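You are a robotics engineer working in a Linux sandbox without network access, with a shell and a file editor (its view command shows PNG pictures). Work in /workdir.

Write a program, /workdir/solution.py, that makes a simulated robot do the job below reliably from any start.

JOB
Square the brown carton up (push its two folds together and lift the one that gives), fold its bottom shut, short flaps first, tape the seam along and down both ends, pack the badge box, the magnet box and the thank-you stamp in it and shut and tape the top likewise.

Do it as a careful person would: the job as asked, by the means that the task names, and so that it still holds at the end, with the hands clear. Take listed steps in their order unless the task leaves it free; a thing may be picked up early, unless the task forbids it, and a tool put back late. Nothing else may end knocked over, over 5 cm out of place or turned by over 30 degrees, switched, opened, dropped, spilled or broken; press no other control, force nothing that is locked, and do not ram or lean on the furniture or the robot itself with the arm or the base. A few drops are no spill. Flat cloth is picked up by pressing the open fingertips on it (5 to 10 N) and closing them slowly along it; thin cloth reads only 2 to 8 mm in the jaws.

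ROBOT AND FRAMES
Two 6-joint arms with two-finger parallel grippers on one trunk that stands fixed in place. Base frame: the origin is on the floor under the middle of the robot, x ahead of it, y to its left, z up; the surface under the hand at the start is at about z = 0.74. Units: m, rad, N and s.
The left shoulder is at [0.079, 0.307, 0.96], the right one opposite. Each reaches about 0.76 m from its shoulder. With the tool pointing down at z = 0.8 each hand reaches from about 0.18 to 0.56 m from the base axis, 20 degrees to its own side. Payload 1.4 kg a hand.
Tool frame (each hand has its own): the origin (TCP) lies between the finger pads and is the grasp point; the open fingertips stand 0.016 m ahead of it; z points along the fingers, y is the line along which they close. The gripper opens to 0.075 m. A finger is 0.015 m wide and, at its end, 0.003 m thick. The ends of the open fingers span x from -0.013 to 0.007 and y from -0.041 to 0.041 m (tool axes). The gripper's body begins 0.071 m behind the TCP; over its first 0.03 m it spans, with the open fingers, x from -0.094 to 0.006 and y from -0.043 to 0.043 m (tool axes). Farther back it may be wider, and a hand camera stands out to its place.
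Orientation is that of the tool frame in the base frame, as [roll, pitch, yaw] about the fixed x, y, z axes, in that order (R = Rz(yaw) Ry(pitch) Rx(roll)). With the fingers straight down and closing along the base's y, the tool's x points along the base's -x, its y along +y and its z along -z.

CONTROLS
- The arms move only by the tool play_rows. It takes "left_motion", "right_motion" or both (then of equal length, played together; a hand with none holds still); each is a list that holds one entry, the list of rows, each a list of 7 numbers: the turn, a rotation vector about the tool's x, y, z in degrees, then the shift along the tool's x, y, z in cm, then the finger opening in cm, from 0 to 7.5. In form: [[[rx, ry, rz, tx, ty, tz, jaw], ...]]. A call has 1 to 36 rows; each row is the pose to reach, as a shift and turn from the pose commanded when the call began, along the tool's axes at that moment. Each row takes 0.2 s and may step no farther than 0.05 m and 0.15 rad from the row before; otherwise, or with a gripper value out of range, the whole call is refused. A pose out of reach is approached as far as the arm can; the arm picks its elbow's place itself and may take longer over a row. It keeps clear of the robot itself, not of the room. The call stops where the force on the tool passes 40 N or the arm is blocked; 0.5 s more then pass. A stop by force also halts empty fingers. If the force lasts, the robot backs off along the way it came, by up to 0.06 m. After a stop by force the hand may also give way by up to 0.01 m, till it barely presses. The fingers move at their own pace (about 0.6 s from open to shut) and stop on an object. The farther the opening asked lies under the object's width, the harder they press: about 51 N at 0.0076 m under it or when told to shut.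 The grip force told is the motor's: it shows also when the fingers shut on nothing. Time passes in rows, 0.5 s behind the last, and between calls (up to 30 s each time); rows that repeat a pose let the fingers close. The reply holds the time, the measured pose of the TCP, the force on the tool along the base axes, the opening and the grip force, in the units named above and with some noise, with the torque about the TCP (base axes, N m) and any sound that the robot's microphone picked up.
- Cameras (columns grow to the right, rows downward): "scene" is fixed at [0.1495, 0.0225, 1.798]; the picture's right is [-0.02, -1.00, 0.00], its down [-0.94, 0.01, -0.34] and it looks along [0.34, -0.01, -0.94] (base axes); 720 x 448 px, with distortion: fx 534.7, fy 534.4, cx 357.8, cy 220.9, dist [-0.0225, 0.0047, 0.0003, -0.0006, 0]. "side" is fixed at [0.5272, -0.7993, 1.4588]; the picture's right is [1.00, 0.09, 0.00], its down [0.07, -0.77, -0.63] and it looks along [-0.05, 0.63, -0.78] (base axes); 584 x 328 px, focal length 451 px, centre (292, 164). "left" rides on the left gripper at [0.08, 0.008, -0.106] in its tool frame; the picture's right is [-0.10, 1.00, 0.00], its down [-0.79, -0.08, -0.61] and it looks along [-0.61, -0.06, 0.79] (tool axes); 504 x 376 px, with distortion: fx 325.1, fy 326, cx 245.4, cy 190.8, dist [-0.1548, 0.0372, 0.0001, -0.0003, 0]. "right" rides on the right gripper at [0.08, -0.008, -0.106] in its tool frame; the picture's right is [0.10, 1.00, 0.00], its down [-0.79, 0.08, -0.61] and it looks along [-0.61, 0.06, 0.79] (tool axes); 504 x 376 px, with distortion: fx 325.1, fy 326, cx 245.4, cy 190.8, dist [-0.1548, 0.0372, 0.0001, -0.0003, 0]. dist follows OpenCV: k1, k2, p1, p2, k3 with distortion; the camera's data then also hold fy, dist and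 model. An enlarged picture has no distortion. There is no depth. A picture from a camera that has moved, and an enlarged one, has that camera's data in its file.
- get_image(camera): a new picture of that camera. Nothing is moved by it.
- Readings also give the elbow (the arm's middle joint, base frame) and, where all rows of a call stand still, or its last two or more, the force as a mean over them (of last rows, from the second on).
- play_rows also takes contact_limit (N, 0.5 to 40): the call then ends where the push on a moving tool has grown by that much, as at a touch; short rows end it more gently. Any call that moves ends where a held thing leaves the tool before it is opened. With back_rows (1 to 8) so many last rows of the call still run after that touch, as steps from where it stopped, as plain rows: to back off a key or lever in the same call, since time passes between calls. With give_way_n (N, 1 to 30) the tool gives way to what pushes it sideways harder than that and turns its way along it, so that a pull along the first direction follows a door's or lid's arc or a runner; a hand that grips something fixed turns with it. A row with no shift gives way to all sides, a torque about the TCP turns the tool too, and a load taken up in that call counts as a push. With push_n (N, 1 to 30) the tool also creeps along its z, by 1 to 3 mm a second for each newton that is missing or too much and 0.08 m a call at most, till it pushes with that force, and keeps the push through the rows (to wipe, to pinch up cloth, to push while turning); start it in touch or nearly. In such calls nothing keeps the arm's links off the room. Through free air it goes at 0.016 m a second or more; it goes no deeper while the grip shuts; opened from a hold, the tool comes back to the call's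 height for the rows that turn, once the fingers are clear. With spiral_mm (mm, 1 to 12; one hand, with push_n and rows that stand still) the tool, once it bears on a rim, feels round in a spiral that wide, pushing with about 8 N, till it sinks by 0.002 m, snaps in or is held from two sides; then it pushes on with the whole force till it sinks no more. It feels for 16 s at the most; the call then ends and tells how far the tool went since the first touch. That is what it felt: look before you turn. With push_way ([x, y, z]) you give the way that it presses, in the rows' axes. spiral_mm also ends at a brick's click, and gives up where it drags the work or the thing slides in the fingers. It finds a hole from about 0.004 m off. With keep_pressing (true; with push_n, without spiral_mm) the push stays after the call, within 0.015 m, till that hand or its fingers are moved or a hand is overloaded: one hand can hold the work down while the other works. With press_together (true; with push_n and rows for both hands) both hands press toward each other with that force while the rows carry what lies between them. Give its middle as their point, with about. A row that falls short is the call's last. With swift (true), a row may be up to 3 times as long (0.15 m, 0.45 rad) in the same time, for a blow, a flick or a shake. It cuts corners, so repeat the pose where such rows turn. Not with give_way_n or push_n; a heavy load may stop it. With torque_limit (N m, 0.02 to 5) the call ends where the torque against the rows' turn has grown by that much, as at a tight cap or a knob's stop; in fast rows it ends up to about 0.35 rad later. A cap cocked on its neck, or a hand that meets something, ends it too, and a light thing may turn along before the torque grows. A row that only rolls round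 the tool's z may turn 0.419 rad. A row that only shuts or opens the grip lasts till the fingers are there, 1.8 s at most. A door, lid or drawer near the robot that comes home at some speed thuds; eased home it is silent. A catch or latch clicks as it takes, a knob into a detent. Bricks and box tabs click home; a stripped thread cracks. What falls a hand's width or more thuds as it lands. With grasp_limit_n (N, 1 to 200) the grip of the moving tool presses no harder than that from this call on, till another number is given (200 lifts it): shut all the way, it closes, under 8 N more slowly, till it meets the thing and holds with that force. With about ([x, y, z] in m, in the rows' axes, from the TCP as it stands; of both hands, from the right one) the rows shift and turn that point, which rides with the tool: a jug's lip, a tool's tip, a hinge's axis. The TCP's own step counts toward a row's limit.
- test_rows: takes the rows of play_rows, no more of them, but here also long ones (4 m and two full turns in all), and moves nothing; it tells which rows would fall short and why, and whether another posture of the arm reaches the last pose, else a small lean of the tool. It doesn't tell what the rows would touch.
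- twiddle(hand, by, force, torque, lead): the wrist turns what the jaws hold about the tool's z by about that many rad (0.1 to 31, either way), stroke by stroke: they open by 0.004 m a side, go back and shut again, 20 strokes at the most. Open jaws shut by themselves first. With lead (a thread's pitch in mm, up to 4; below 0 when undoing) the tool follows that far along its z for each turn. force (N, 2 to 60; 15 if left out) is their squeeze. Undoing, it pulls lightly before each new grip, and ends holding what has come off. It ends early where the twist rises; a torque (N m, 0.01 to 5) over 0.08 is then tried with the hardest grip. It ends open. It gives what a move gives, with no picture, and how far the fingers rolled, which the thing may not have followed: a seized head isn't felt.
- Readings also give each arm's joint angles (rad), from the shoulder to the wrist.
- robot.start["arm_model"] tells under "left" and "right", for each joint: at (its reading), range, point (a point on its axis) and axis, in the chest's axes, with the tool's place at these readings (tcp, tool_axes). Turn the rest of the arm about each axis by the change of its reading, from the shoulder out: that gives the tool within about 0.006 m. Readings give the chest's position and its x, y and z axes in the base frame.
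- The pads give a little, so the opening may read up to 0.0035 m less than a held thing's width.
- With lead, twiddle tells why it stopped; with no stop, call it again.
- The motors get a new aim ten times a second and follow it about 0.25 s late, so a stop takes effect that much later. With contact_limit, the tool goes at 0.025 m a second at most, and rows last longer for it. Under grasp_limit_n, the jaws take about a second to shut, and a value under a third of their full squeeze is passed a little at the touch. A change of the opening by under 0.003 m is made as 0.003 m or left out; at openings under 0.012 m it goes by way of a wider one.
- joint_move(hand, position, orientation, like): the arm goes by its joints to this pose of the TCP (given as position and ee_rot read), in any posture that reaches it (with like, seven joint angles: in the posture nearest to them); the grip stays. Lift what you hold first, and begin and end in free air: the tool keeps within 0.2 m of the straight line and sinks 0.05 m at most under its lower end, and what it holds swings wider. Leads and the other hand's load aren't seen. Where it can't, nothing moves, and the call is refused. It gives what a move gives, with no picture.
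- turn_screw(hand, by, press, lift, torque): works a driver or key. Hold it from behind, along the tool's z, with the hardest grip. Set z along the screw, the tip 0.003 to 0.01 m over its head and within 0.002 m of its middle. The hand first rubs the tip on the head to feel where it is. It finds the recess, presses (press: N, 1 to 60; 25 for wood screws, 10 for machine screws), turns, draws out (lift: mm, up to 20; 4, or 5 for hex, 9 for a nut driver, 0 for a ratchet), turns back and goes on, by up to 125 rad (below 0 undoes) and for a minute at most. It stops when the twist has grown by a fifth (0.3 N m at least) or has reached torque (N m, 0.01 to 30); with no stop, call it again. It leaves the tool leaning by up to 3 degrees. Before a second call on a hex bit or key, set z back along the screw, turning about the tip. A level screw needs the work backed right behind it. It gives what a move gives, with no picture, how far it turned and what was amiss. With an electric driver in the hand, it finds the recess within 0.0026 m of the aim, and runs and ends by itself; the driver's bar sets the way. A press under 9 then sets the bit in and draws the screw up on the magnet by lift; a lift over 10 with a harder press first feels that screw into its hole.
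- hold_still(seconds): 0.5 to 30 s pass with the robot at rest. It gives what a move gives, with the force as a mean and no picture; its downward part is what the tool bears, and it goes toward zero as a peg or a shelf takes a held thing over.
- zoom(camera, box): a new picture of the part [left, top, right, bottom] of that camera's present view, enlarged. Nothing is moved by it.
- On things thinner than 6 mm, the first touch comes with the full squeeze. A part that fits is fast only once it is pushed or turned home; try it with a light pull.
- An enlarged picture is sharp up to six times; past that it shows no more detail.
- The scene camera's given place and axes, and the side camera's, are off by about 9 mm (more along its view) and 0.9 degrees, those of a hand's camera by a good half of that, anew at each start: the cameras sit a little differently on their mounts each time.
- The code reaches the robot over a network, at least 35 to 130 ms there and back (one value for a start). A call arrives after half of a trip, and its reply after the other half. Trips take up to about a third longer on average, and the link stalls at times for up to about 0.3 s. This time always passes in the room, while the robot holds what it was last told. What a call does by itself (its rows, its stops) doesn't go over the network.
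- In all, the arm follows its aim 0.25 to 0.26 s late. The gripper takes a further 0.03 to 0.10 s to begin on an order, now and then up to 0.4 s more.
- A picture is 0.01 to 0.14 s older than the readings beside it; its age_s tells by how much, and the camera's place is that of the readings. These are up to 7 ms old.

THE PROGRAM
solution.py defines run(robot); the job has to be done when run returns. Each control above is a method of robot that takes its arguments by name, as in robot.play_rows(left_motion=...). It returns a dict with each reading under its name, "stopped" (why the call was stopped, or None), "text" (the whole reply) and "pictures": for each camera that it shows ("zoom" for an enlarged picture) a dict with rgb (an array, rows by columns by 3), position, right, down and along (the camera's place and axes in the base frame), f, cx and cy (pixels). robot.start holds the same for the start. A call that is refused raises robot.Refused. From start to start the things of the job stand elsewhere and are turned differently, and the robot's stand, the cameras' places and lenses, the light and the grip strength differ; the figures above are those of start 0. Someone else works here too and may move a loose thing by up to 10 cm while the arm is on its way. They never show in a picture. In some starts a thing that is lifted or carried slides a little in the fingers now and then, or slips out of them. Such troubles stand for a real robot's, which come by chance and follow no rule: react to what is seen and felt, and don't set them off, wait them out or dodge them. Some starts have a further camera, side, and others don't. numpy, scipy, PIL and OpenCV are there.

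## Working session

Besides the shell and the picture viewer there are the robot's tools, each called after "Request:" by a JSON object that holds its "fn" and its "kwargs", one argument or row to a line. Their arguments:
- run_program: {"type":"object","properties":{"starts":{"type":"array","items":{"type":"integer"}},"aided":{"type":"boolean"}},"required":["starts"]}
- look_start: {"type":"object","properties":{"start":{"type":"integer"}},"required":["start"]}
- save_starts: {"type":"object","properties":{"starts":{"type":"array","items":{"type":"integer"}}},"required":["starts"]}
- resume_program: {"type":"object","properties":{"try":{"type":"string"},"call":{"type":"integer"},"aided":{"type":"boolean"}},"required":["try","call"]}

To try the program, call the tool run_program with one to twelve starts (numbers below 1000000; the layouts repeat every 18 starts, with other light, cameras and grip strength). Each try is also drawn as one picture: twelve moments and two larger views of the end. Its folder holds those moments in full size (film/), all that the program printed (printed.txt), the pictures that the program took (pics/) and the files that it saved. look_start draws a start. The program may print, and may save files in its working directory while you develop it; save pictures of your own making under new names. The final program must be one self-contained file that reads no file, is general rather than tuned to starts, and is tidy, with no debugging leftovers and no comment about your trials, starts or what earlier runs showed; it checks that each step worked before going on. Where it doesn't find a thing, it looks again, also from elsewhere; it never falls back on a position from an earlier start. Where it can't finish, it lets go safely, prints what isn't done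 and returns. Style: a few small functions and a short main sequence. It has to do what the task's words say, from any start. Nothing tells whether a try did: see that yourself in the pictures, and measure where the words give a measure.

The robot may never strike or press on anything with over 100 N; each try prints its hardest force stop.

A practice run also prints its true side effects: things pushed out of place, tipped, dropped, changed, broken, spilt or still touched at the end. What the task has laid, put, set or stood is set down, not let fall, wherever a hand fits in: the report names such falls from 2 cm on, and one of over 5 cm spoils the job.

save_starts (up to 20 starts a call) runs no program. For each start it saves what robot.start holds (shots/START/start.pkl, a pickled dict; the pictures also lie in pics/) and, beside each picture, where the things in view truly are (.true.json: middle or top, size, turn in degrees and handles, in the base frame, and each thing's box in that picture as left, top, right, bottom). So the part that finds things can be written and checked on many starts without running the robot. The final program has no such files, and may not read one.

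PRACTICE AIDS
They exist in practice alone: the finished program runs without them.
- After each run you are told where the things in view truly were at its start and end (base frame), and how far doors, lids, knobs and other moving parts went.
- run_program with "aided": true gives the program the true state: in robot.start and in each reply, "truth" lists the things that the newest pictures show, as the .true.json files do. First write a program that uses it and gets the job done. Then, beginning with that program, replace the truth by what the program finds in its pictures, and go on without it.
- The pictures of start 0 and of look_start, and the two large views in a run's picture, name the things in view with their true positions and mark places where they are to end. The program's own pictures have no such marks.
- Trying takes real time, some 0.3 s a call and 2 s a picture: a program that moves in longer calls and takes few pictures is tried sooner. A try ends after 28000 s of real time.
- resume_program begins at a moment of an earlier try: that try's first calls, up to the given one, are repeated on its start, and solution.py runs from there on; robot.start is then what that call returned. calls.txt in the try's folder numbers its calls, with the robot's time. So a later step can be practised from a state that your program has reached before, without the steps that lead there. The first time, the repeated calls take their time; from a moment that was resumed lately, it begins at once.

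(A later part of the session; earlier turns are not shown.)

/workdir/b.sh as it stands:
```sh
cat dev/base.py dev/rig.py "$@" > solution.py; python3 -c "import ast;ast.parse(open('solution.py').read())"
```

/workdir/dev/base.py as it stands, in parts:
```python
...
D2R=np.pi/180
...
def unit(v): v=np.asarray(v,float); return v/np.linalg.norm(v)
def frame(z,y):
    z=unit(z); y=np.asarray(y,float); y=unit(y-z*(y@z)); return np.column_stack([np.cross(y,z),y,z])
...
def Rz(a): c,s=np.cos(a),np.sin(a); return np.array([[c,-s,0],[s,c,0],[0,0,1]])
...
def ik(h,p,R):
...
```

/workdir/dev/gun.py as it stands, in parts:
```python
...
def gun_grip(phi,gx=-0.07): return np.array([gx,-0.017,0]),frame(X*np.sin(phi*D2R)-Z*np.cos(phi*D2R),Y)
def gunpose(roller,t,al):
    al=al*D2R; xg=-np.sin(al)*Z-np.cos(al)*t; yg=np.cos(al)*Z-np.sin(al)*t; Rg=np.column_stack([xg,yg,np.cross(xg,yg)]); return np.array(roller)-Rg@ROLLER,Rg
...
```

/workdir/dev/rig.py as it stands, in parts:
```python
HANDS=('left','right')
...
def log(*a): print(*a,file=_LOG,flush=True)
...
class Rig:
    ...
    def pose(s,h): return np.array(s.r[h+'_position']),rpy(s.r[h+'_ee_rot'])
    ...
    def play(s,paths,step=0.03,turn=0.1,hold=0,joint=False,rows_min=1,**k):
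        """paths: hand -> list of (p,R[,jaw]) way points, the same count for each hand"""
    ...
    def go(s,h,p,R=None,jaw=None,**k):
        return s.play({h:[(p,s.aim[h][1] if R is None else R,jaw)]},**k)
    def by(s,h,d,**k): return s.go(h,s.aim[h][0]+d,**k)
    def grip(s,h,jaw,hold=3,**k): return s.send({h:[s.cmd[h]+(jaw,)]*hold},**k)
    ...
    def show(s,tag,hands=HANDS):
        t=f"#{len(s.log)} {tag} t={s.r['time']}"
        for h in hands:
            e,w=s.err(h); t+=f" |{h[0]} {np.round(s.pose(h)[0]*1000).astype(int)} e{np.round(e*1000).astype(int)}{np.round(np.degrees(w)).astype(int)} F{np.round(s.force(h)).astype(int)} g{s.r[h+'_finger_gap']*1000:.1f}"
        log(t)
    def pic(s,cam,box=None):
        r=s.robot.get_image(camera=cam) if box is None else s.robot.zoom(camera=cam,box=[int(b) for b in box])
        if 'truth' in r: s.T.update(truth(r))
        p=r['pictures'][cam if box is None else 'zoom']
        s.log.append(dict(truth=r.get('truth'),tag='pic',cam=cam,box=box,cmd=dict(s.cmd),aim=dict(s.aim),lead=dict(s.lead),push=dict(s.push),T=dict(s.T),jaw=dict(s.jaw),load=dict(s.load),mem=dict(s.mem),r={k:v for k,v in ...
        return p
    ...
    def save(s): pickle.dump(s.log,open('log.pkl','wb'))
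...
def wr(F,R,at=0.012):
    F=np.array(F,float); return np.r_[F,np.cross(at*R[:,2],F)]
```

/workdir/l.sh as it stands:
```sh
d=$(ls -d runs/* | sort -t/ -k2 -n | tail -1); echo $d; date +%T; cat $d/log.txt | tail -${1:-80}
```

View /workdir/v/m.png

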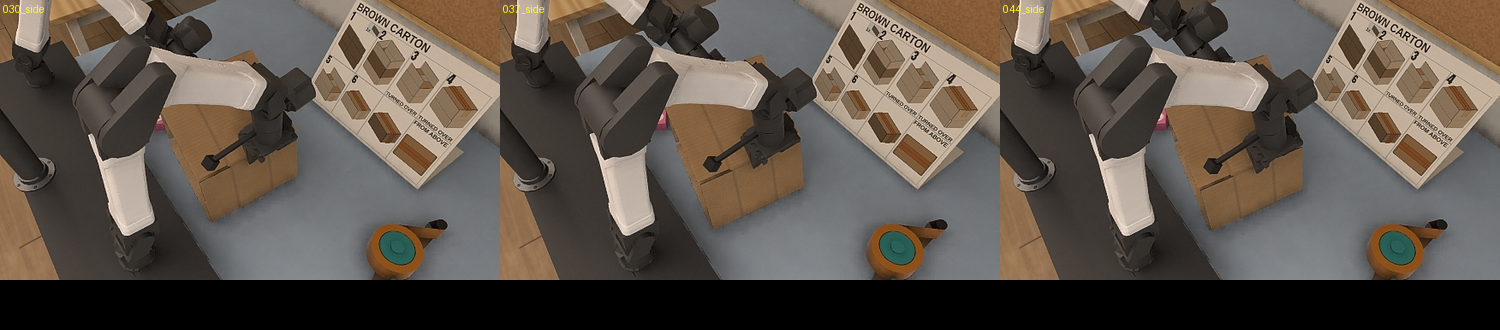

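```bash
cd /workdir && cat > dev/t3.py <<'EOF'
exec(open('dev/base.py').read()); exec(open('dev/gun.py').read())
for phi in (30,45,55):
  p,R=gun_grip(phi)
  for az in (190,200,210,220):
    t=Rz(az*D2R)@X; line=f'phi{phi} az{az} '
    for cy in (-0.1,-0.05,0,0.05,0.1,0.15):
        def rng(s,zs):
            ok=[al for al in range(0,131,5) if all(ik('right',c+Rg@p,Rg@R)[1]>0.08 for z in zs for c,Rg in [gunpose(np.array([0.395,cy,z])+s*t,t,al)])]
            return f'{min(ok):3d}-{max(ok):<3d}' if ok else '  ---  '
        line+=f'|{cy:5.2f}:'+rng(-0.125,(0.8,0.935))+rng(0.125,(0.8,0.935))
    print(line)
EOF
python3 dev/t3.py
```

```text
phi30 az190 |-0.10: 15-70  45-70 |-0.05: 20-70  50-95 | 0.00: 20-70 105-105| 0.05: 20-70   ---  | 0.10: 15-45   ---  | 0.15: 15-35   ---  
phi30 az200 |-0.10: 10-55   ---  |-0.05: 15-60  45-60 | 0.00: 15-65  45-85 | 0.05: 15-65  45-95 | 0.10: 15-60   ---  | 0.15: 10-55  30-30 
phi30 az210 |-0.10: 15-40   ---  |-0.05:  5-50   ---  | 0.00: 10-55   ---  | 0.05: 10-55  35-75 | 0.10: 10-55  35-85 | 0.15:  5-50  30-85 
phi30 az220 |-0.10:  ---    ---  |-0.05: 15-30   ---  | 0.00: 10-45   ---  | 0.05:  5-45   ---  | 0.10:  5-45  15-60 | 0.15:  5-45  20-70 
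phi45 az190 |-0.10: 20-65  45-70 |-0.05: 20-70  50-85 | 0.00: 20-70  90-90 | 0.05: 20-65   ---  | 0.10: 15-50   ---  | 0.15: 15-40   ---  
phi45 az200 |-0.10: 15-60   ---  |-0.05: 15-65  35-65 | 0.00: 20-65  45-80 | 0.05: 15-60  45-85 | 0.10: 15-60   ---  | 0.15: 10-55   ---  
phi45 az210 |-0.10: 10-55   ---  |-0.05: 15-55   ---  | 0.00: 15-60  30-65 | 0.05: 15-55  40-75 | 0.10: 15-55  40-80 | 0.15: 10-50  35-80 
phi45 az220 |-0.10: 10-45   ---  |-0.05:  5-50   ---  | 0.00: 10-50   ---  | 0.05: 10-50  20-55 | 0.10: 10-50  30-65 | 0.15:  5-45  30-70 
phi55 az190 |-0.10: 20-65  50-70 |-0.05: 20-65  65-80 | 0.00: 20-65   ---  | 0.05: 20-65   ---  | 0.10: 15-45   ---  | 0.15: 10-35   ---  
phi55 az200 |-0.10: 20-60   ---  |-0.05: 20-60  40-65 | 0.00: 20-60  40-75 | 0.05: 15-60  60-80 | 0.10: 15-55   ---  | 0.15: 15-55   ---  
phi55 az210 |-0.10: 15-55   ---  |-0.05: 15-60   ---  | 0.00: 15-60  35-65 | 0.05: 15-55  40-70 | 0.10: 15-55  40-75 | 0.15: 10-50  35-75 
phi55 az220 |-0.10:  5-50   ---  |-0.05: 10-55   ---  | 0.00: 10-55   ---  | 0.05: 10-50  30-60 | 0.10: 10-50  35-65 | 0.15: 10-45  35-70 
```

```bash
cd /workdir && cat > dev/aid.py <<'EOF'
N0=np.zeros(3); TOP=0.74
def lean(d,deg): return -Z*np.cos(deg*D2R)+unit(d)*np.sin(deg*D2R)
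def tipat(p,R,F=N0,jaw=0,d=0.015): return (np.array(p)-d*R[:,2],R,jaw,wr(F,R))
def best_frame(h,p,z,y):
    return max((frame(z,s*np.array(y)) for s in(1,-1)),key=lambda R:(min(ik(h,p,R)[1],0.3),-abs(ik(h,p,R)[0][5])))
def cframe(g):
    """centre of the walls, a (bottom to top), u (right wall to left wall), w (front to back), theta"""
    g.pic('side'); g.pic('scene'); T=g.T
    H2=np.array(T['c right wall']['pivot']); H4=np.array(T['c left wall']['pivot']); F=np.array(T['c']['centre'])
    a=-unit(T['c left wall']['axis']); u=F-H2; u=unit(u-a*(u@a))
    return (H2+H4)/2,a,u,np.cross(a,u),T['c left wall']['now']
def home(g,hands=HANDS,z=1.06):
    P={}
    for h in hands:
        s=1 if h=='left' else -1; R=frame(lean(X,25),Y); P[h]=[(np.array([0.3,0.36*s,z]),R,None,N0)]
    g.play(P,joint=True,turn=0.14,step=0.045)
def park(g):
    for k,name in enumerate(sorted(('badge box','magnet box','thank-you stamp'),key=lambda n:g.T[n]['centre'][0])):
        t=g.T[name]; p=np.array(t['centre']); p[2]=TOP+0.02; e=Rz(t['yaw']*D2R)@X; y=np.cross(Z,e); h='left'
        rad=unit((p-[0.06,0.3,0])*[1,1,0])
        for tl in range(0,70,10):
            d=e*np.sign(e@rad); R=best_frame(h,p,lean(d if abs(e@rad)>0.5 else rad,tl),y)
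            if min(ik(h,p,R)[1],ik(h,p+0.08*Z,R)[1])>0.1: break
        g.play({h:[(p+0.12*Z,R,7.5)]},joint=True,turn=0.14,step=0.045); g.go(h,p,step=0.02,hold=1)
        g.grip(h,0,hold=6,grasp_limit_n=15); g.show(name,[h])
        q=np.array([0.29+0.095*k,0.38,p[2]+0.002]); Rq=max((Rz(np.arctan2(s*y[0],s*y[1]))@R for s in(1,-1)),key=lambda R:ik(h,q,R)[1])
        g.play({h:[(p+0.08*Z,R),(q+0.08*Z,Rq)]},joint=True,turn=0.14,step=0.045); g.go(h,q,step=0.02,hold=1); g.grip(h,7.5,hold=3); g.by(h,0.1*Z,step=0.045)
    g.grip('left',0,hold=1,grasp_limit_n=200)
def flat(g):
    g.pic('side'); g.pic('scene'); b=g.T['c back wall']; a=-unit(b['axis']*np.array([1,1,0])); u=np.cross(Z,a); RF=np.array(b['pivot']); RF[2]=TOP
    return RF+0.185*u,u
def arrange(g,goal=np.array([0.385,-0.075,TOP])):
    c,u=flat(g); y0=np.arctan2(-u[0],u[1])
    def at(f,z,F):
        cc=c+(goal-c)*f; uu=Rz(y0*(1-f))@Y
        return {h:[tipat(cc+s*0.12*uu+z*Z,frame(lean(X-s*Y,15),Y),-F*Z)] for h,s in(('left',1),('right',-1))}
    g.play(at(0,0.10,0),joint=True,turn=0.14,step=0.045); g.play(at(0,0.012,0),step=0.02); g.play(at(0,0.006,5),rows_min=3,hold=1)
    P=[at(f,0.006,5) for f in np.linspace(0.2,1,5)]; g.play({h:[p[h][0] for p in P] for h in HANDS},step=0.015,hold=2); g.show('dragged')
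    g.play(at(1,0.08,0)); log(flat(g))
def square(g):
    T=g.T; c,u=flat(g); a=np.cross(u,Z)
    def Rs(tl,tr,fl=0,fr=0): return frame(lean(-u,tl)+fl*a,u),frame(lean(u,tr)+fr*a,u)
    def two(L,**k): return g.play({'left':[x[0] for x in L],'right':[x[1] for x in L]},**k)
    def say(s): g.show(s); log('     ',T['c left wall']['now'],T['c right wall']['pivot'],T['c back wall']['pivot'])
    def st(l,r,RL,RR,F,dl=N0,dr=N0): d=unit(l-r); return tipat(l,RL,-F*d+dl,d=0.012),tipat(r,RR,F*d+dr,d=0.012)
    RL,RR=Rs(10,10); l=c+0.2*u+0.005*Z; r=c-0.2*u+0.005*Z
    two([st(l+0.08*Z,r+0.08*Z,RL,RR,0),st(l+0.02*Z,r+0.02*Z,RL,RR,0)],hold=1); two([st(l,r,RL,RR,0)],step=0.005,hold=1)
    l=l-0.018*u; r=r+0.018*u
    two([st(l,r,RL,RR,0)],step=0.005,hold=1); two([st(l,r,RL,RR,8,-2*Z,-Z)],rows_min=4,hold=1)
    r=r+0.02*Z; two([st(l,r,RL,RR,8,-2*Z,Z)],rows_min=5,hold=1); say('up'); d0=np.linalg.norm(g.pose('left')[0]-g.pose('right')[0])
    for t in [(15,0),(21,0),(27,0),(15,15),(9,0),(21,20),(35,0)]:
        two([st(l,r,*Rs(*t),21,-2*Z,Z)],turn=0.05,rows_min=5,hold=2); say(str(t))
        if T['c left wall']['now']>5: break
    H2=r+0.15*u*np.cos(7*D2R); H2[2]=TOP+0.003
    def arc(th,F):
        t=th*D2R; k=min(1,max(0,th-20)/60)
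        return st(l+0.006*k*Z,H2+(0.15-0.012*k)*(-u*np.cos(t)+Z*np.sin(t))-0.006*k*(u*np.sin(t)+Z*np.cos(t)),*Rs(15+35*min(1,th/90),8*k,0.3*k,0.15*k),F)
    two([arc(*x) for x in((15,16),(25,12),(35,9),(50,6),(70,4),(90,3),(106,2))],step=0.01,rows_min=3,hold=1); say('106')
    def over(lam,eps,F=2.0,back=0):
        l_,e=lam*D2R,eps*D2R; w=u*np.sin(l_)+Z*np.cos(l_); n=u*np.cos(l_)-Z*np.sin(l_)
        return st(H2+0.22*(u*np.cos(e)+Z*np.sin(e))+0.008*w+(0.006+back)*n,H2+0.138*w-(0.006+back)*n,*Rs(50,8,0.3,0.15),F,0.5*Z*(eps>0))
    two([over(16,e) for e in range(5,46,5)],step=0.012,hold=3); say('max')
    two([over(16,e,1.5) for e in range(40,-1,-5)]+[over(8,0,0),over(0,0,0),over(-10,0,0,0.015)],step=0.012,hold=1); say('free')
    two([tuple((g.aim[h][0]+0.04*s*u+0.03*Z,g.aim[h][1]) for h,s in(('left',1),('right',-1)))]); log(cframe(g))
EOF
cat > dev/e15.py <<'EOF'
def run(robot):
    g=Rig(robot); home(g); g.pic('scene'); park(g); arrange(g); square(g); g.save()
EOF
./b.sh dev/gun.py dev/aid.py dev/e15.py
```

```text
(no output)
```

Request:
{"fn": "run_program", "kwargs": {
  "starts": [1],
  "aided": true
}}

```text
start 1: the program ran to its end; ended at 107 s after 53 calls; force stops 1, the hardest at 52 N; side effects: none; picture: runs/023_start1/film.png
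truly, at the start (base frame, m): brown carton middle [0.357, -0.127, 0.742], turned -89.0 degrees; badge box middle [0.262, 0.081, 0.755], turned 151.0 degrees; brown carton inside top [0.312, -0.127, 0.818], turned -89.0 degrees; magnet box middle [0.373, 0.115, 0.757], turned -135.0 degrees; thank-you stamp middle [0.578, -0.041, 0.752], turned -154.0 degrees; brown carton back wall middle [0.358, -0.277, 0.751], turned to 178.0 degrees (shut 90.0, open 0.0); brown carton back bottom flap middle [0.269, -0.277, 0.751], turned to 0.0 degrees (shut 90.0, open 0.0); brown carton front bottom flap middle [0.268, -0.128, 0.742], turned to 0.0 degrees (shut 90.0, open 0.0); brown carton left wall middle [0.356, -0.092, 0.748], turned to 2.0 degrees (shut 90.0, open 0.0); brown carton back top flap middle [0.447, -0.276, 0.751], turned to 0.0 degrees (shut 90.0, open 0.0); brown carton left bottom flap middle [0.271, -0.092, 0.748], turned to 0.0 degrees (shut 90.0, open 0.0); brown carton front top flap middle [0.445, -0.126, 0.742], turned to 0.0 degrees (shut 90.0, open 0.0); brown carton left top flap middle [0.441, -0.091, 0.748], turned to 0.0 degrees (shut 90.0, open 0.0); teal tape gun middle [0.479, -0.595, 0.769], turned 20.0 degrees
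truly, at the end (base frame, m): brown carton middle [0.386, -0.011, 0.742], turned -82.0 degrees; badge box middle [0.294, 0.38, 0.755], turned 180.0 degrees; brown carton inside top [0.342, -0.017, 0.818], turned -82.0 degrees; magnet box middle [0.38, 0.38, 0.757], turned -179.0 degrees; thank-you stamp middle [0.46, 0.373, 0.752], turned 176.0 degrees; brown carton left wall middle [0.372, 0.09, 0.818], turned to 82.8 degrees (shut 90.0, open 0.0); brown carton left top flap middle [0.456, 0.102, 0.818], turned to 0.3 degrees (shut 90.0, open 0.0); brown carton left bottom flap middle [0.288, 0.079, 0.818], turned to -0.0 degrees (shut 90.0, open 0.0); brown carton right wall middle [0.403, -0.131, 0.818], turned to 82.8 degrees (shut 90.0, open 0.0); brown carton right bottom flap middle [0.318, -0.143, 0.818], turned to -0.0 degrees (shut 90.0, open 0.0); brown carton right top flap middle [0.487, -0.12, 0.818], turned to -0.0 degrees (shut 90.0, open 0.0); brown carton back wall middle [0.389, -0.03, 0.894], turned to 97.2 degrees (shut 90.0, open 0.0); brown carton front top flap middle [0.474, 0.001, 0.742], turned to 0.0 degrees (shut 90.0, open 0.0); brown carton front bottom flap middle [0.298, -0.023, 0.742], turned to 0.3 degrees (shut 90.0, open 0.0); brown carton back bottom flap middle [0.301, -0.042, 0.894], turned to 0.0 degrees (shut 90.0, open 0.0); brown carton back top flap middle [0.477, -0.018, 0.894], turned to 0.0 degrees (shut 90.0, open 0.0)
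truly, parts that move: brown carton back wall turns from 90 (shut) to 0 (open) degrees: 178 at the start, 45 to 178 on the way, 97.2 at the end; brown carton back bottom flap turns from 90 (shut) to 0 (open) degrees: 0 at the start, 0 to 0 on the way, 0 at the end; brown carton front bottom flap turns from 90 (shut) to 0 (open) degrees: 0 at the start, 0 to 0.4 on the way, 0.3 at the end; brown carton left wall turns from 90 (shut) to 0 (open) degrees: 2 at the start, 2 to 135 on the way, 82.8 at the end; brown carton back top flap turns from 90 (shut) to 0 (open) degrees: 0 at the start, 0 to 0 on the way, 0 at the end; brown carton left bottom flap turns from 90 (shut) to 0 (open) degrees: 0 at the start, 0 to 0 on the way, -0 at the end; brown carton front top flap turns from 90 (shut) to 0 (open) degrees: 0 at the start, 0 to 0 on the way, 0 at the end; brown carton left top flap turns from 90 (shut) to 0 (open) degrees: 0 at the start, 0 to 0.4 on the way, 0.3 at the end
```

```bash
cd /workdir && ./l.sh
```

```text
runs/023_start1
00:02:09
#5 badge box t=10.2 |l [258  79 757] e[-4 -2 -3][0 0 0] F[ 0 -1  2] g48.8
#12 magnet box t=25.7 |l [372 115 757] e[-1  0 -3][0 0 0] F[0 0 3] g44.5
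  ?? unreachable left [ 0.578 -0.041  0.76 ] [0.7682 1.4058 0.2402 0.9611 2.5216 0.9419]
#19 thank-you stamp t=43.7 |l [582 -49 784] e[ 4 -8 24][-1 -2 -1] F[-2  2  8] g39.0
  !! 21 stopped stopped in row 5 (left hand): the force on the tool passed its limit at 52 N (the readings are from after the stop); the commanded pose is now the measured one
  !! 21 stops so far 1, the hardest at 52 N
  !! 21 stopped in row 5 (left hand) the force on the tool passed its limit at 52 N (the readings are from after the stop); the commanded pose is now the measured one
  !! 22 stops so far 1, the hardest at 52 N
  !! 23 stops so far 1, the hardest at 52 N
  !! 24 stops so far 1, the hardest at 52 N
  !! 27 stops so far 1, the hardest at 52 N
  !! 28 stops so far 1, the hardest at 52 N
  !! 29 stops so far 1, the hardest at 52 N
  !! 30 stops so far 1, the hardest at 52 N
#30 dragged t=63.3 |l [376  38 767] e[ -6 -10   7][-3  1 -1] F[ 1 -3  7] g0.0 |r [ 407 -222  766] e[ 25 -24   6][-3 -4 -2] F[-2 -4 12] g0.0
  !! 31 stops so far 1, the hardest at 52 N
(array([ 0.3931, -0.0925,  0.74  ]), array([-0.0698,  0.9976,  0.    ]))
  !! 36 stops so far 1, the hardest at 52 N
  !! 37 stops so far 1, the hardest at 52 N
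  !! 38 stops so far 1, the hardest at 52 N
  !! 39 stops so far 1, the hardest at 52 N
  !! 40 stops so far 1, the hardest at 52 N
#40 up t=73.5 |l [377  84 760] e[-3 -7  4][-1  0  0] F[-3  8  2] g0.0 |r [ 412 -280  772] e[ 6 -4 -5][ 0  0 -1] F[ 0 -8 -2] g0.0
      2.0 [0.397, -0.13, 0.752] [0.408, -0.279, 0.764]
  !! 41 stops so far 1, the hardest at 52 N
#41 (15, 0) t=75.5 |l [379  83 762] e[ -1 -10   5][-1 -1 -1] F[ 1 17  2] g0.0 |r [ 417 -276  772] e[11 -2 -5][ 3 -1 -1] F[  5 -19  -1] g0.0
      2.0 [0.399, -0.129, 0.753] [0.412, -0.278, 0.764]
  !! 42 stops so far 1, the hardest at 52 N
#42 (21, 0) t=77.4 |l [379  84 761] e[-1 -9  5][-1 -1 -1] F[ 1 18  2] g0.0 |r [ 418 -275  772] e[12 -1 -5][ 3 -1 -1] F[  4 -19  -1] g0.0
      2.0 [0.399, -0.129, 0.753] [0.412, -0.278, 0.764]
  !! 43 stops so far 1, the hardest at 52 N
#43 (27, 0) t=79.4 |l [378  86 760] e[-2 -8  4][-1 -1 -1] F[ 1 17  0] g0.0 |r [ 418 -275  772] e[13 -1 -5][ 3 -1 -1] F[  4 -19   0] g0.0
      2.0 [0.4, -0.129, 0.752] [0.413, -0.278, 0.764]
  !! 44 stops so far 1, the hardest at 52 N
#44 (15, 15) t=81.6 |l [380  82 761] e[  0 -10   4][-3 -1 -1] F[-4 20  0] g0.0 |r [ 416 -277  778] e[10  0  1][ 1 -1 -1] F[ -1 -17   1] g0.0
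      2.1 [0.4, -0.13, 0.756] [0.413, -0.278, 0.771]
  !! 45 stops so far 1, the hardest at 52 N
#45 (9, 0) t=83.7 |l [380  81 761] e[  0 -10   4][-3 -1  0] F[-5 21  1] g0.0 |r [ 420 -274  772] e[15  0 -5][ 3 -2 -1] F[  5 -19   0] g0.0
      2.1 [0.402, -0.128, 0.753] [0.415, -0.277, 0.764]
  !! 46 stops so far 1, the hardest at 52 N
#46 (21, 20) t=86.1 |l [381  85 761] e[ 1 -9  5][-1 -1 -1] F[ 2 17  1] g0.0 |r [ 418 -277  778] e[12  1  2][ 1 -1 -1] F[ -1 -17   1] g0.0
      2.1 [0.401, -0.128, 0.757] [0.414, -0.277, 0.772]
  !! 47 stops so far 1, the hardest at 52 N
#47 (35, 0) t=88.5 |l [378  91 758] e[-2 -5  3][ 0 -1 -1] F[-1 18  1] g0.0 |r [ 422 -272  772] e[16  2 -5][ 4 -2 -1] F[  4 -19   0] g0.0
      7.8 [0.403, -0.127, 0.743] [0.417, -0.274, 0.764]
  !! 48 stops so far 1, the hardest at 52 N
#48 106 t=94.7 |l [373  99 757] e[-4  1 -1][0 0 0] F[ 0  2 -1] g0.0 |r [ 402 -104  885] e[11 -9 -4][ 0  0 -1] F[-3 -4  1] g0.0
      106.7 [0.399, -0.129, 0.745] [0.397, -0.09, 0.89]
  !! 49 stops so far 1, the hardest at 52 N
#49 max t=99.5 |l [374  60 898] e[ -6  13 -14][3 2 2] F[ 0  5 -3] g0.0 |r [ 405 -109  884] e[ 13 -14  -5][-3 -1 -2] F[-2 -6  1] g0.0
      135.0 [0.402, -0.109, 0.743] [0.4, -0.1, 0.892]
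  !! 50 stops so far 1, the hardest at 52 N
#50 free t=105.5 |l [370 122 761] e[-4  0 -1][0 0 0] F[ 2 -1 -2] g0.0 |r [ 404 -182  881] e[  7 -10  -6][-1  0 -1] F[3 1 0] g0.0
      82.8 [0.401, -0.12, 0.743] [0.404, -0.139, 0.892]
  !! 51 stops so far 1, the hardest at 52 N
(array([ 0.3875, -0.0205,  0.818 ]), array([ 0.9901,  0.14  , -0.    ]), array([-0.14  ,  0.9901, -0.0091]), array([-0.0013,  0.009 ,  1.    ]), 82.8)
```

```bash
cd /workdir && ls && cat dev/base.py && cat dev/rig.py
```

```text
b.sh
dev
l.sh
m.py
pics
r.py
runs
shots
solution.py
start0
v
import numpy as np, json, pickle, time
from scipy.spatial.transform import Rotation as Rot
np.set_printoptions(precision=4,suppress=True,linewidth=200)
X,Y,Z=np.eye(3)
D2R=np.pi/180
def rv(v): return Rot.from_rotvec(v).as_matrix()
def logr(R): return Rot.from_matrix(R).as_rotvec()
def rpy(a): return Rot.from_euler('xyz',a).as_matrix()
def unit(v): v=np.asarray(v,float); return v/np.linalg.norm(v)
def frame(z,y):
    z=unit(z); y=np.asarray(y,float); y=unit(y-z*(y@z)); return np.column_stack([np.cross(y,z),y,z])
def Rx(a): c,s=np.cos(a),np.sin(a); return np.array([[1,0,0],[0,c,-s],[0,s,c]])
def Ry(a): c,s=np.cos(a),np.sin(a); return np.array([[c,0,s],[0,1,0],[-s,0,c]])
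def Rz(a): c,s=np.cos(a),np.sin(a); return np.array([[c,-s,0],[s,c,0],[0,0,1]])
QLO=np.array([-2.583,-1.536,0.035,-1.536,0.035,-2.059]); QHI=np.array([3.019,2.059,3.054,1.536,3.107,2.059])
MIR=np.diag([1.,-1,1]); T0=np.array([[1.,0,0],[0,0,1],[0,-1,0]])
def fk(h,q,links=False):
    R=Rz(q[0]); p0=np.array([0.06,-0.3,0.96]); p1=p0+R@[0.02,0,0]; ax=[Z,R[:,1],R[:,1],R[:,1]]
    R=R@Ry(q[1]); p2=p1+R@[0,0,0.264]
    R=R@Ry(q[2]); p3=p2+R@[-0.06,0,0.245]
    R=R@Ry(q[3]); w=p3+R@[0,0,0.074]; ax.append(R[:,0])
    R=R@Rx(q[4]); ax.append(R[:,1]); R=R@Ry(q[5])@T0
    p=w+R@[0.044,0,0.1663]
    P=np.array([p0,p1,p2,p3,w,w]); ax=np.array(ax)
    if h=='left': p=MIR@p; R=MIR@R@MIR; P=P@MIR; ax=-ax@MIR
    return (p,R,P,ax) if links else (p,R)
def ik(h,p,R):
    p=np.asarray(p,float)
    if h=='left': p=MIR@p; R=MIR@R@MIR
    w=p-R@[0.044,0,0.1663]-[0.06,-0.3,0.96]
    q1=np.arctan2(w[1],w[0]); M=Rz(-q1)@R; z=M[:,2]
    q5=np.arccos(np.clip(z[1],-1,1)); s=np.arctan2(z[0],z[2])
    if s<-1.0: s+=2*np.pi
    N=(Ry(s)@Rx(q5)).T@M@T0.T; q6=np.arctan2(N[0,2],N[0,0])
    a=np.hypot(w[0],w[1])-0.02-0.074*np.sin(s); b=w[2]-0.074*np.cos(s)
    l1=0.264; l2=np.hypot(0.06,0.245); d=np.hypot(a,b)
    c=(d*d-l1*l1-l2*l2)/(2*l1*l2); e=np.arccos(np.clip(c,-1,1))
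    q2=np.arctan2(a,b)-np.arctan2(l2*np.sin(e),l1+l2*np.cos(e)); q3=e+np.arctan2(0.06,0.245)
    q=np.array([q1,q2,q3,s-q2-q3,q5,q6])
    m=min((q-QLO).min(),(QHI-q).min(),(l1+l2-d)*20)
    return q,m
def jq(r,h): return np.array(r[h+'_joint angles'])[[0,1,3,4,5,6]]
def jac(h,q,at=None):
    p,R,P,ax=fk(h,q,True)
    return np.vstack([np.cross(ax,(p if at is None else at)-P).T,ax.T])
HANDS=('left','right')
_LOG=open('log.txt','w')
def log(*a): print(*a,file=_LOG,flush=True)
def lerp(a,b,t):
    return (a[0]+(b[0]-a[0])*t, a[1]@rv(logr(a[1].T@b[1])*t))
KP=np.array([80,80,80,10,10,10.])
BAND=np.radians([0.3,1.3,1.0,1.2,0.95,0.85])
class Rig:
    def __init__(s,robot):
        s.robot=robot; s.r=robot.start; s.log=[]; s.T=truth(s.r)
        s.cmd={}; s.aim={}; s.lead={}; s.jaw={}; s.push={}; s.load={h:(0,np.zeros(3)) for h in HANDS}; s.mem={}
        if 'left_position' not in s.r: s.r=pickle.loads(RESUME)['r']
        for h in HANDS: s.resync(h); s.jaw[h]=s.r[h+'_finger_gap']*100
        if 'RESUME' in globals():
            e=pickle.loads(RESUME); s.log=[None]*e['n']; s.cams=e['cams']; s.T={**e['T'],**s.T}
            s.cmd,s.aim,s.lead,s.jaw,s.push=[e[k] for k in('cmd','aim','lead','jaw','push')]; s.load=e.get('load',s.load); s.mem=e.get('mem',{})
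    def state(s): return pickle.dumps((s.cmd,s.aim,s.lead,s.jaw))
    def resync(s,h): s.cmd[h]=s.aim[h]=s.pose(h); s.lead[h]=np.zeros(6); s.push[h]=np.zeros(6)
    def command(s,h,q,w):
        W,c=s.load[h]; w=w+np.r_[W*Z,np.cross(fk(h,q)[1]@c,W*Z)]
        return fk(h,np.clip(q+s.lead[h]+jac(h,q).T@w/KP,QLO+0.005,QHI-0.005))
    def pose(s,h): return np.array(s.r[h+'_position']),rpy(s.r[h+'_ee_rot'])
    def force(s,h): return np.array(s.r.get(h+'_mean force',s.r[h+'_ft_force']))
    def note(s,r,tag=''):
        s.r=r
        if 'truth' in r: s.T.update(truth(r))
        s.log.append(dict(r={k:v for k,v in r.items() if k!='pictures'},cmd=dict(s.cmd),aim=dict(s.aim),lead=dict(s.lead),push=dict(s.push),T=dict(s.T),jaw=dict(s.jaw),load=dict(s.load),mem=dict(s.mem),tag=tag))
        for k,v in r.items():
            if k=='stopped' and v or isinstance(v,str) and k not in('text','stopped') or 'sound' in k: log('  !!',len(s.log),k,v)
        return r
    def send(s,rows,**k):
        out={h:[] for h in rows}; last=dict(s.cmd)
        for i in range(len(next(iter(rows.values())))):
            m=max(int(max(np.linalg.norm(rows[h][i][0]-last[h][0])/0.048,np.linalg.norm(logr(last[h][1].T@rows[h][i][1]))/0.145))+1 for h in rows)
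            for h in rows:
                out[h]+=[lerp(last[h],rows[h][i],j/m)+(rows[h][i][2],) for j in range(1,m+1)]; last[h]=rows[h][i]
        N=len(out[h]); size=int(np.ceil(N/np.ceil(N/36)))
        for a in range(0,N,size):
            kw={}
            for h in out:
                p0,R0=s.cmd[h]
                kw[h+'_motion']=[[[float(x) for x in (*np.degrees(logr(R0.T@R)),*(100*R0.T@(p-p0)),np.clip(j,0,7.5))] for p,R,j in out[h][a:a+size]]]
            r=s.robot.play_rows(**kw,**k)
            for h in out:
                p,R,j=out[h][a:a+size][-1]; s.cmd[h]=(p,R); s.jaw[h]=j
            if r['stopped'] or any('out of reach' in k for k in r):
                s.r=r
                for h in out: s.resync(h)
            s.note(r)
            if r['stopped'] or any('out of reach' in k for k in r): break
        return r
    def play(s,paths,step=0.03,turn=0.1,hold=0,joint=False,rows_min=1,**k):
        """paths: hand -> list of (p,R[,jaw]) way points, the same count for each hand"""
        n=len(next(iter(paths.values()))); rows={h:[] for h in paths}; jaw=dict(s.jaw)
        for i in range(n):
            m=rows_min
            for h,P in paths.items():
                m=max(m,int(np.ceil(max(np.linalg.norm(np.array(P[i][0])-s.aim[h][0])/step,np.linalg.norm(logr(s.aim[h][1].T@P[i][1]))/turn))))
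                if joint: m=max(m,int(np.abs(ik(h,*P[i][:2])[0]-ik(h,*s.aim[h])[0]).max()/turn))
            for h,P in paths.items():
                g=(np.array(P[i][0],float),P[i][1])
                if len(P[i])>2 and P[i][2] is not None: jaw[h]=P[i][2]
                q0=qa=ik(h,*s.aim[h])[0]; qb=ik(h,*g)[0]; bad=None
                wa=s.push[h]; wb=np.r_[P[i][3],np.zeros(3)][:6] if len(P[i])>3 else wa
                for j in range(1,m+1):
                    q,mm=(qa+(qb-qa)*j/m,1) if joint else ik(h,*lerp(s.aim[h],g,j/m))
                    if mm<0 or np.abs(q-q0).max()>0.5: bad=q
                    s.lead[h]=np.clip(s.lead[h]+6*(q-q0),np.minimum(-BAND,s.lead[h]),np.maximum(BAND,s.lead[h])); q0=q
                    rows[h].append(s.command(h,q,wa+(wb-wa)*j/m)+(jaw[h],))
                if bad is not None:
                    log('  ?? unreachable',h,g[0],bad); s.nbad=getattr(s,'nbad',0)+1
                    if s.nbad>6: s.save(); raise SystemExit
                s.aim[h]=g; s.push[h]=wb
        for h in rows: rows[h]+=[rows[h][-1]]*hold
        return s.send(rows,**k)
    def go(s,h,p,R=None,jaw=None,**k):
        return s.play({h:[(p,s.aim[h][1] if R is None else R,jaw)]},**k)
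    def by(s,h,d,**k): return s.go(h,s.aim[h][0]+d,**k)
    def grip(s,h,jaw,hold=3,**k): return s.send({h:[s.cmd[h]+(jaw,)]*hold},**k)
    def jump(s,h,p,R):
        r=s.robot.joint_move(hand=h,position=[float(x) for x in p],orientation=[float(x) for x in Rot.from_matrix(R).as_euler('xyz')])
        s.cmd[h]=s.aim[h]=(np.array(p,float),R); s.lead[h]=np.zeros(6); return s.note(r)
    def err(s,h):
        a=s.pose(h); return a[0]-s.aim[h][0], logr(a[1]@s.aim[h][1].T)
    def settle(s,hands=HANDS,n=2,tol=0.0015):
        for i in range(n):
            rows={}
            for h in hands:
                e,w=s.err(h)
                if np.linalg.norm(e)<tol and np.linalg.norm(w)<tol*10: continue
                qa=ik(h,*s.aim[h])[0]; e=qa-ik(h,*s.pose(h))[0]; pull=s.lead[h]+e
                new=np.where((pull*e>0)&(np.abs(pull)>0.7*BAND),pull,0.9*BAND*np.sign(e))
                s.lead[h]=np.where(np.abs(e)>0.12*BAND,new,s.lead[h])
                rows[h]=[s.command(h,qa,s.push[h])+(s.jaw[h],)]*2
            if not rows: break
            s.send(rows)
    def show(s,tag,hands=HANDS):
        t=f"#{len(s.log)} {tag} t={s.r['time']}"
        for h in hands:
            e,w=s.err(h); t+=f" |{h[0]} {np.round(s.pose(h)[0]*1000).astype(int)} e{np.round(e*1000).astype(int)}{np.round(np.degrees(w)).astype(int)} F{np.round(s.force(h)).astype(int)} g{s.r[h+'_finger_gap']*1000:.1f}"
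        log(t)
    def pic(s,cam,box=None):
        r=s.robot.get_image(camera=cam) if box is None else s.robot.zoom(camera=cam,box=[int(b) for b in box])
        if 'truth' in r: s.T.update(truth(r))
        p=r['pictures'][cam if box is None else 'zoom']
        s.log.append(dict(truth=r.get('truth'),tag='pic',cam=cam,box=box,cmd=dict(s.cmd),aim=dict(s.aim),lead=dict(s.lead),push=dict(s.push),T=dict(s.T),jaw=dict(s.jaw),load=dict(s.load),mem=dict(s.mem),r={k:v for k,v in s.r.items() if k!='pictures'}))
        return p
    def zoom_at(s,cam,p,size):
        c=s.cams[cam] if hasattr(s,'cams') and cam in s.cams else None
        if c is None:
            c=s.robot.start['pictures'].get(cam) if cam in('scene','side') else None
            if c is None: c=s.pic(cam)
            s.cams={**getattr(s,'cams',{}),cam:c}
        d=np.array(p)-c['position']; z=d@c['along']; u=c['cx']+c['f']*(d@c['right'])/z; v=c['cy']+c['f']*(d@c['down'])/z; w=c['f']*size/z/2
        H,W=c['rgb'].shape[:2] if 'rgb' in c else c['shape']
        return s.pic(cam,[max(0,u-w*1.4),max(0,v-w*.9),min(W,u+w*1.4),min(H,v+w*.9)])
    def save(s): pickle.dump(s.log,open('log.pkl','wb'))
def truth(r): return {t['name'].replace('brown carton','c').strip():t for t in r.get('truth',[])}
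def angles(T): return ' '.join(f"{k[2]}{'B' if 'bottom' in k else 'T' if 'top' in k else 'W'}={t['now']:.0f}" for k,t in sorted(T.items(),key=lambda kt:(kt[0].split()[2:],kt[0])) if 'now' in t)
def wr(F,R,at=0.012):
    F=np.array(F,float); return np.r_[F,np.cross(at*R[:,2],F)]
```

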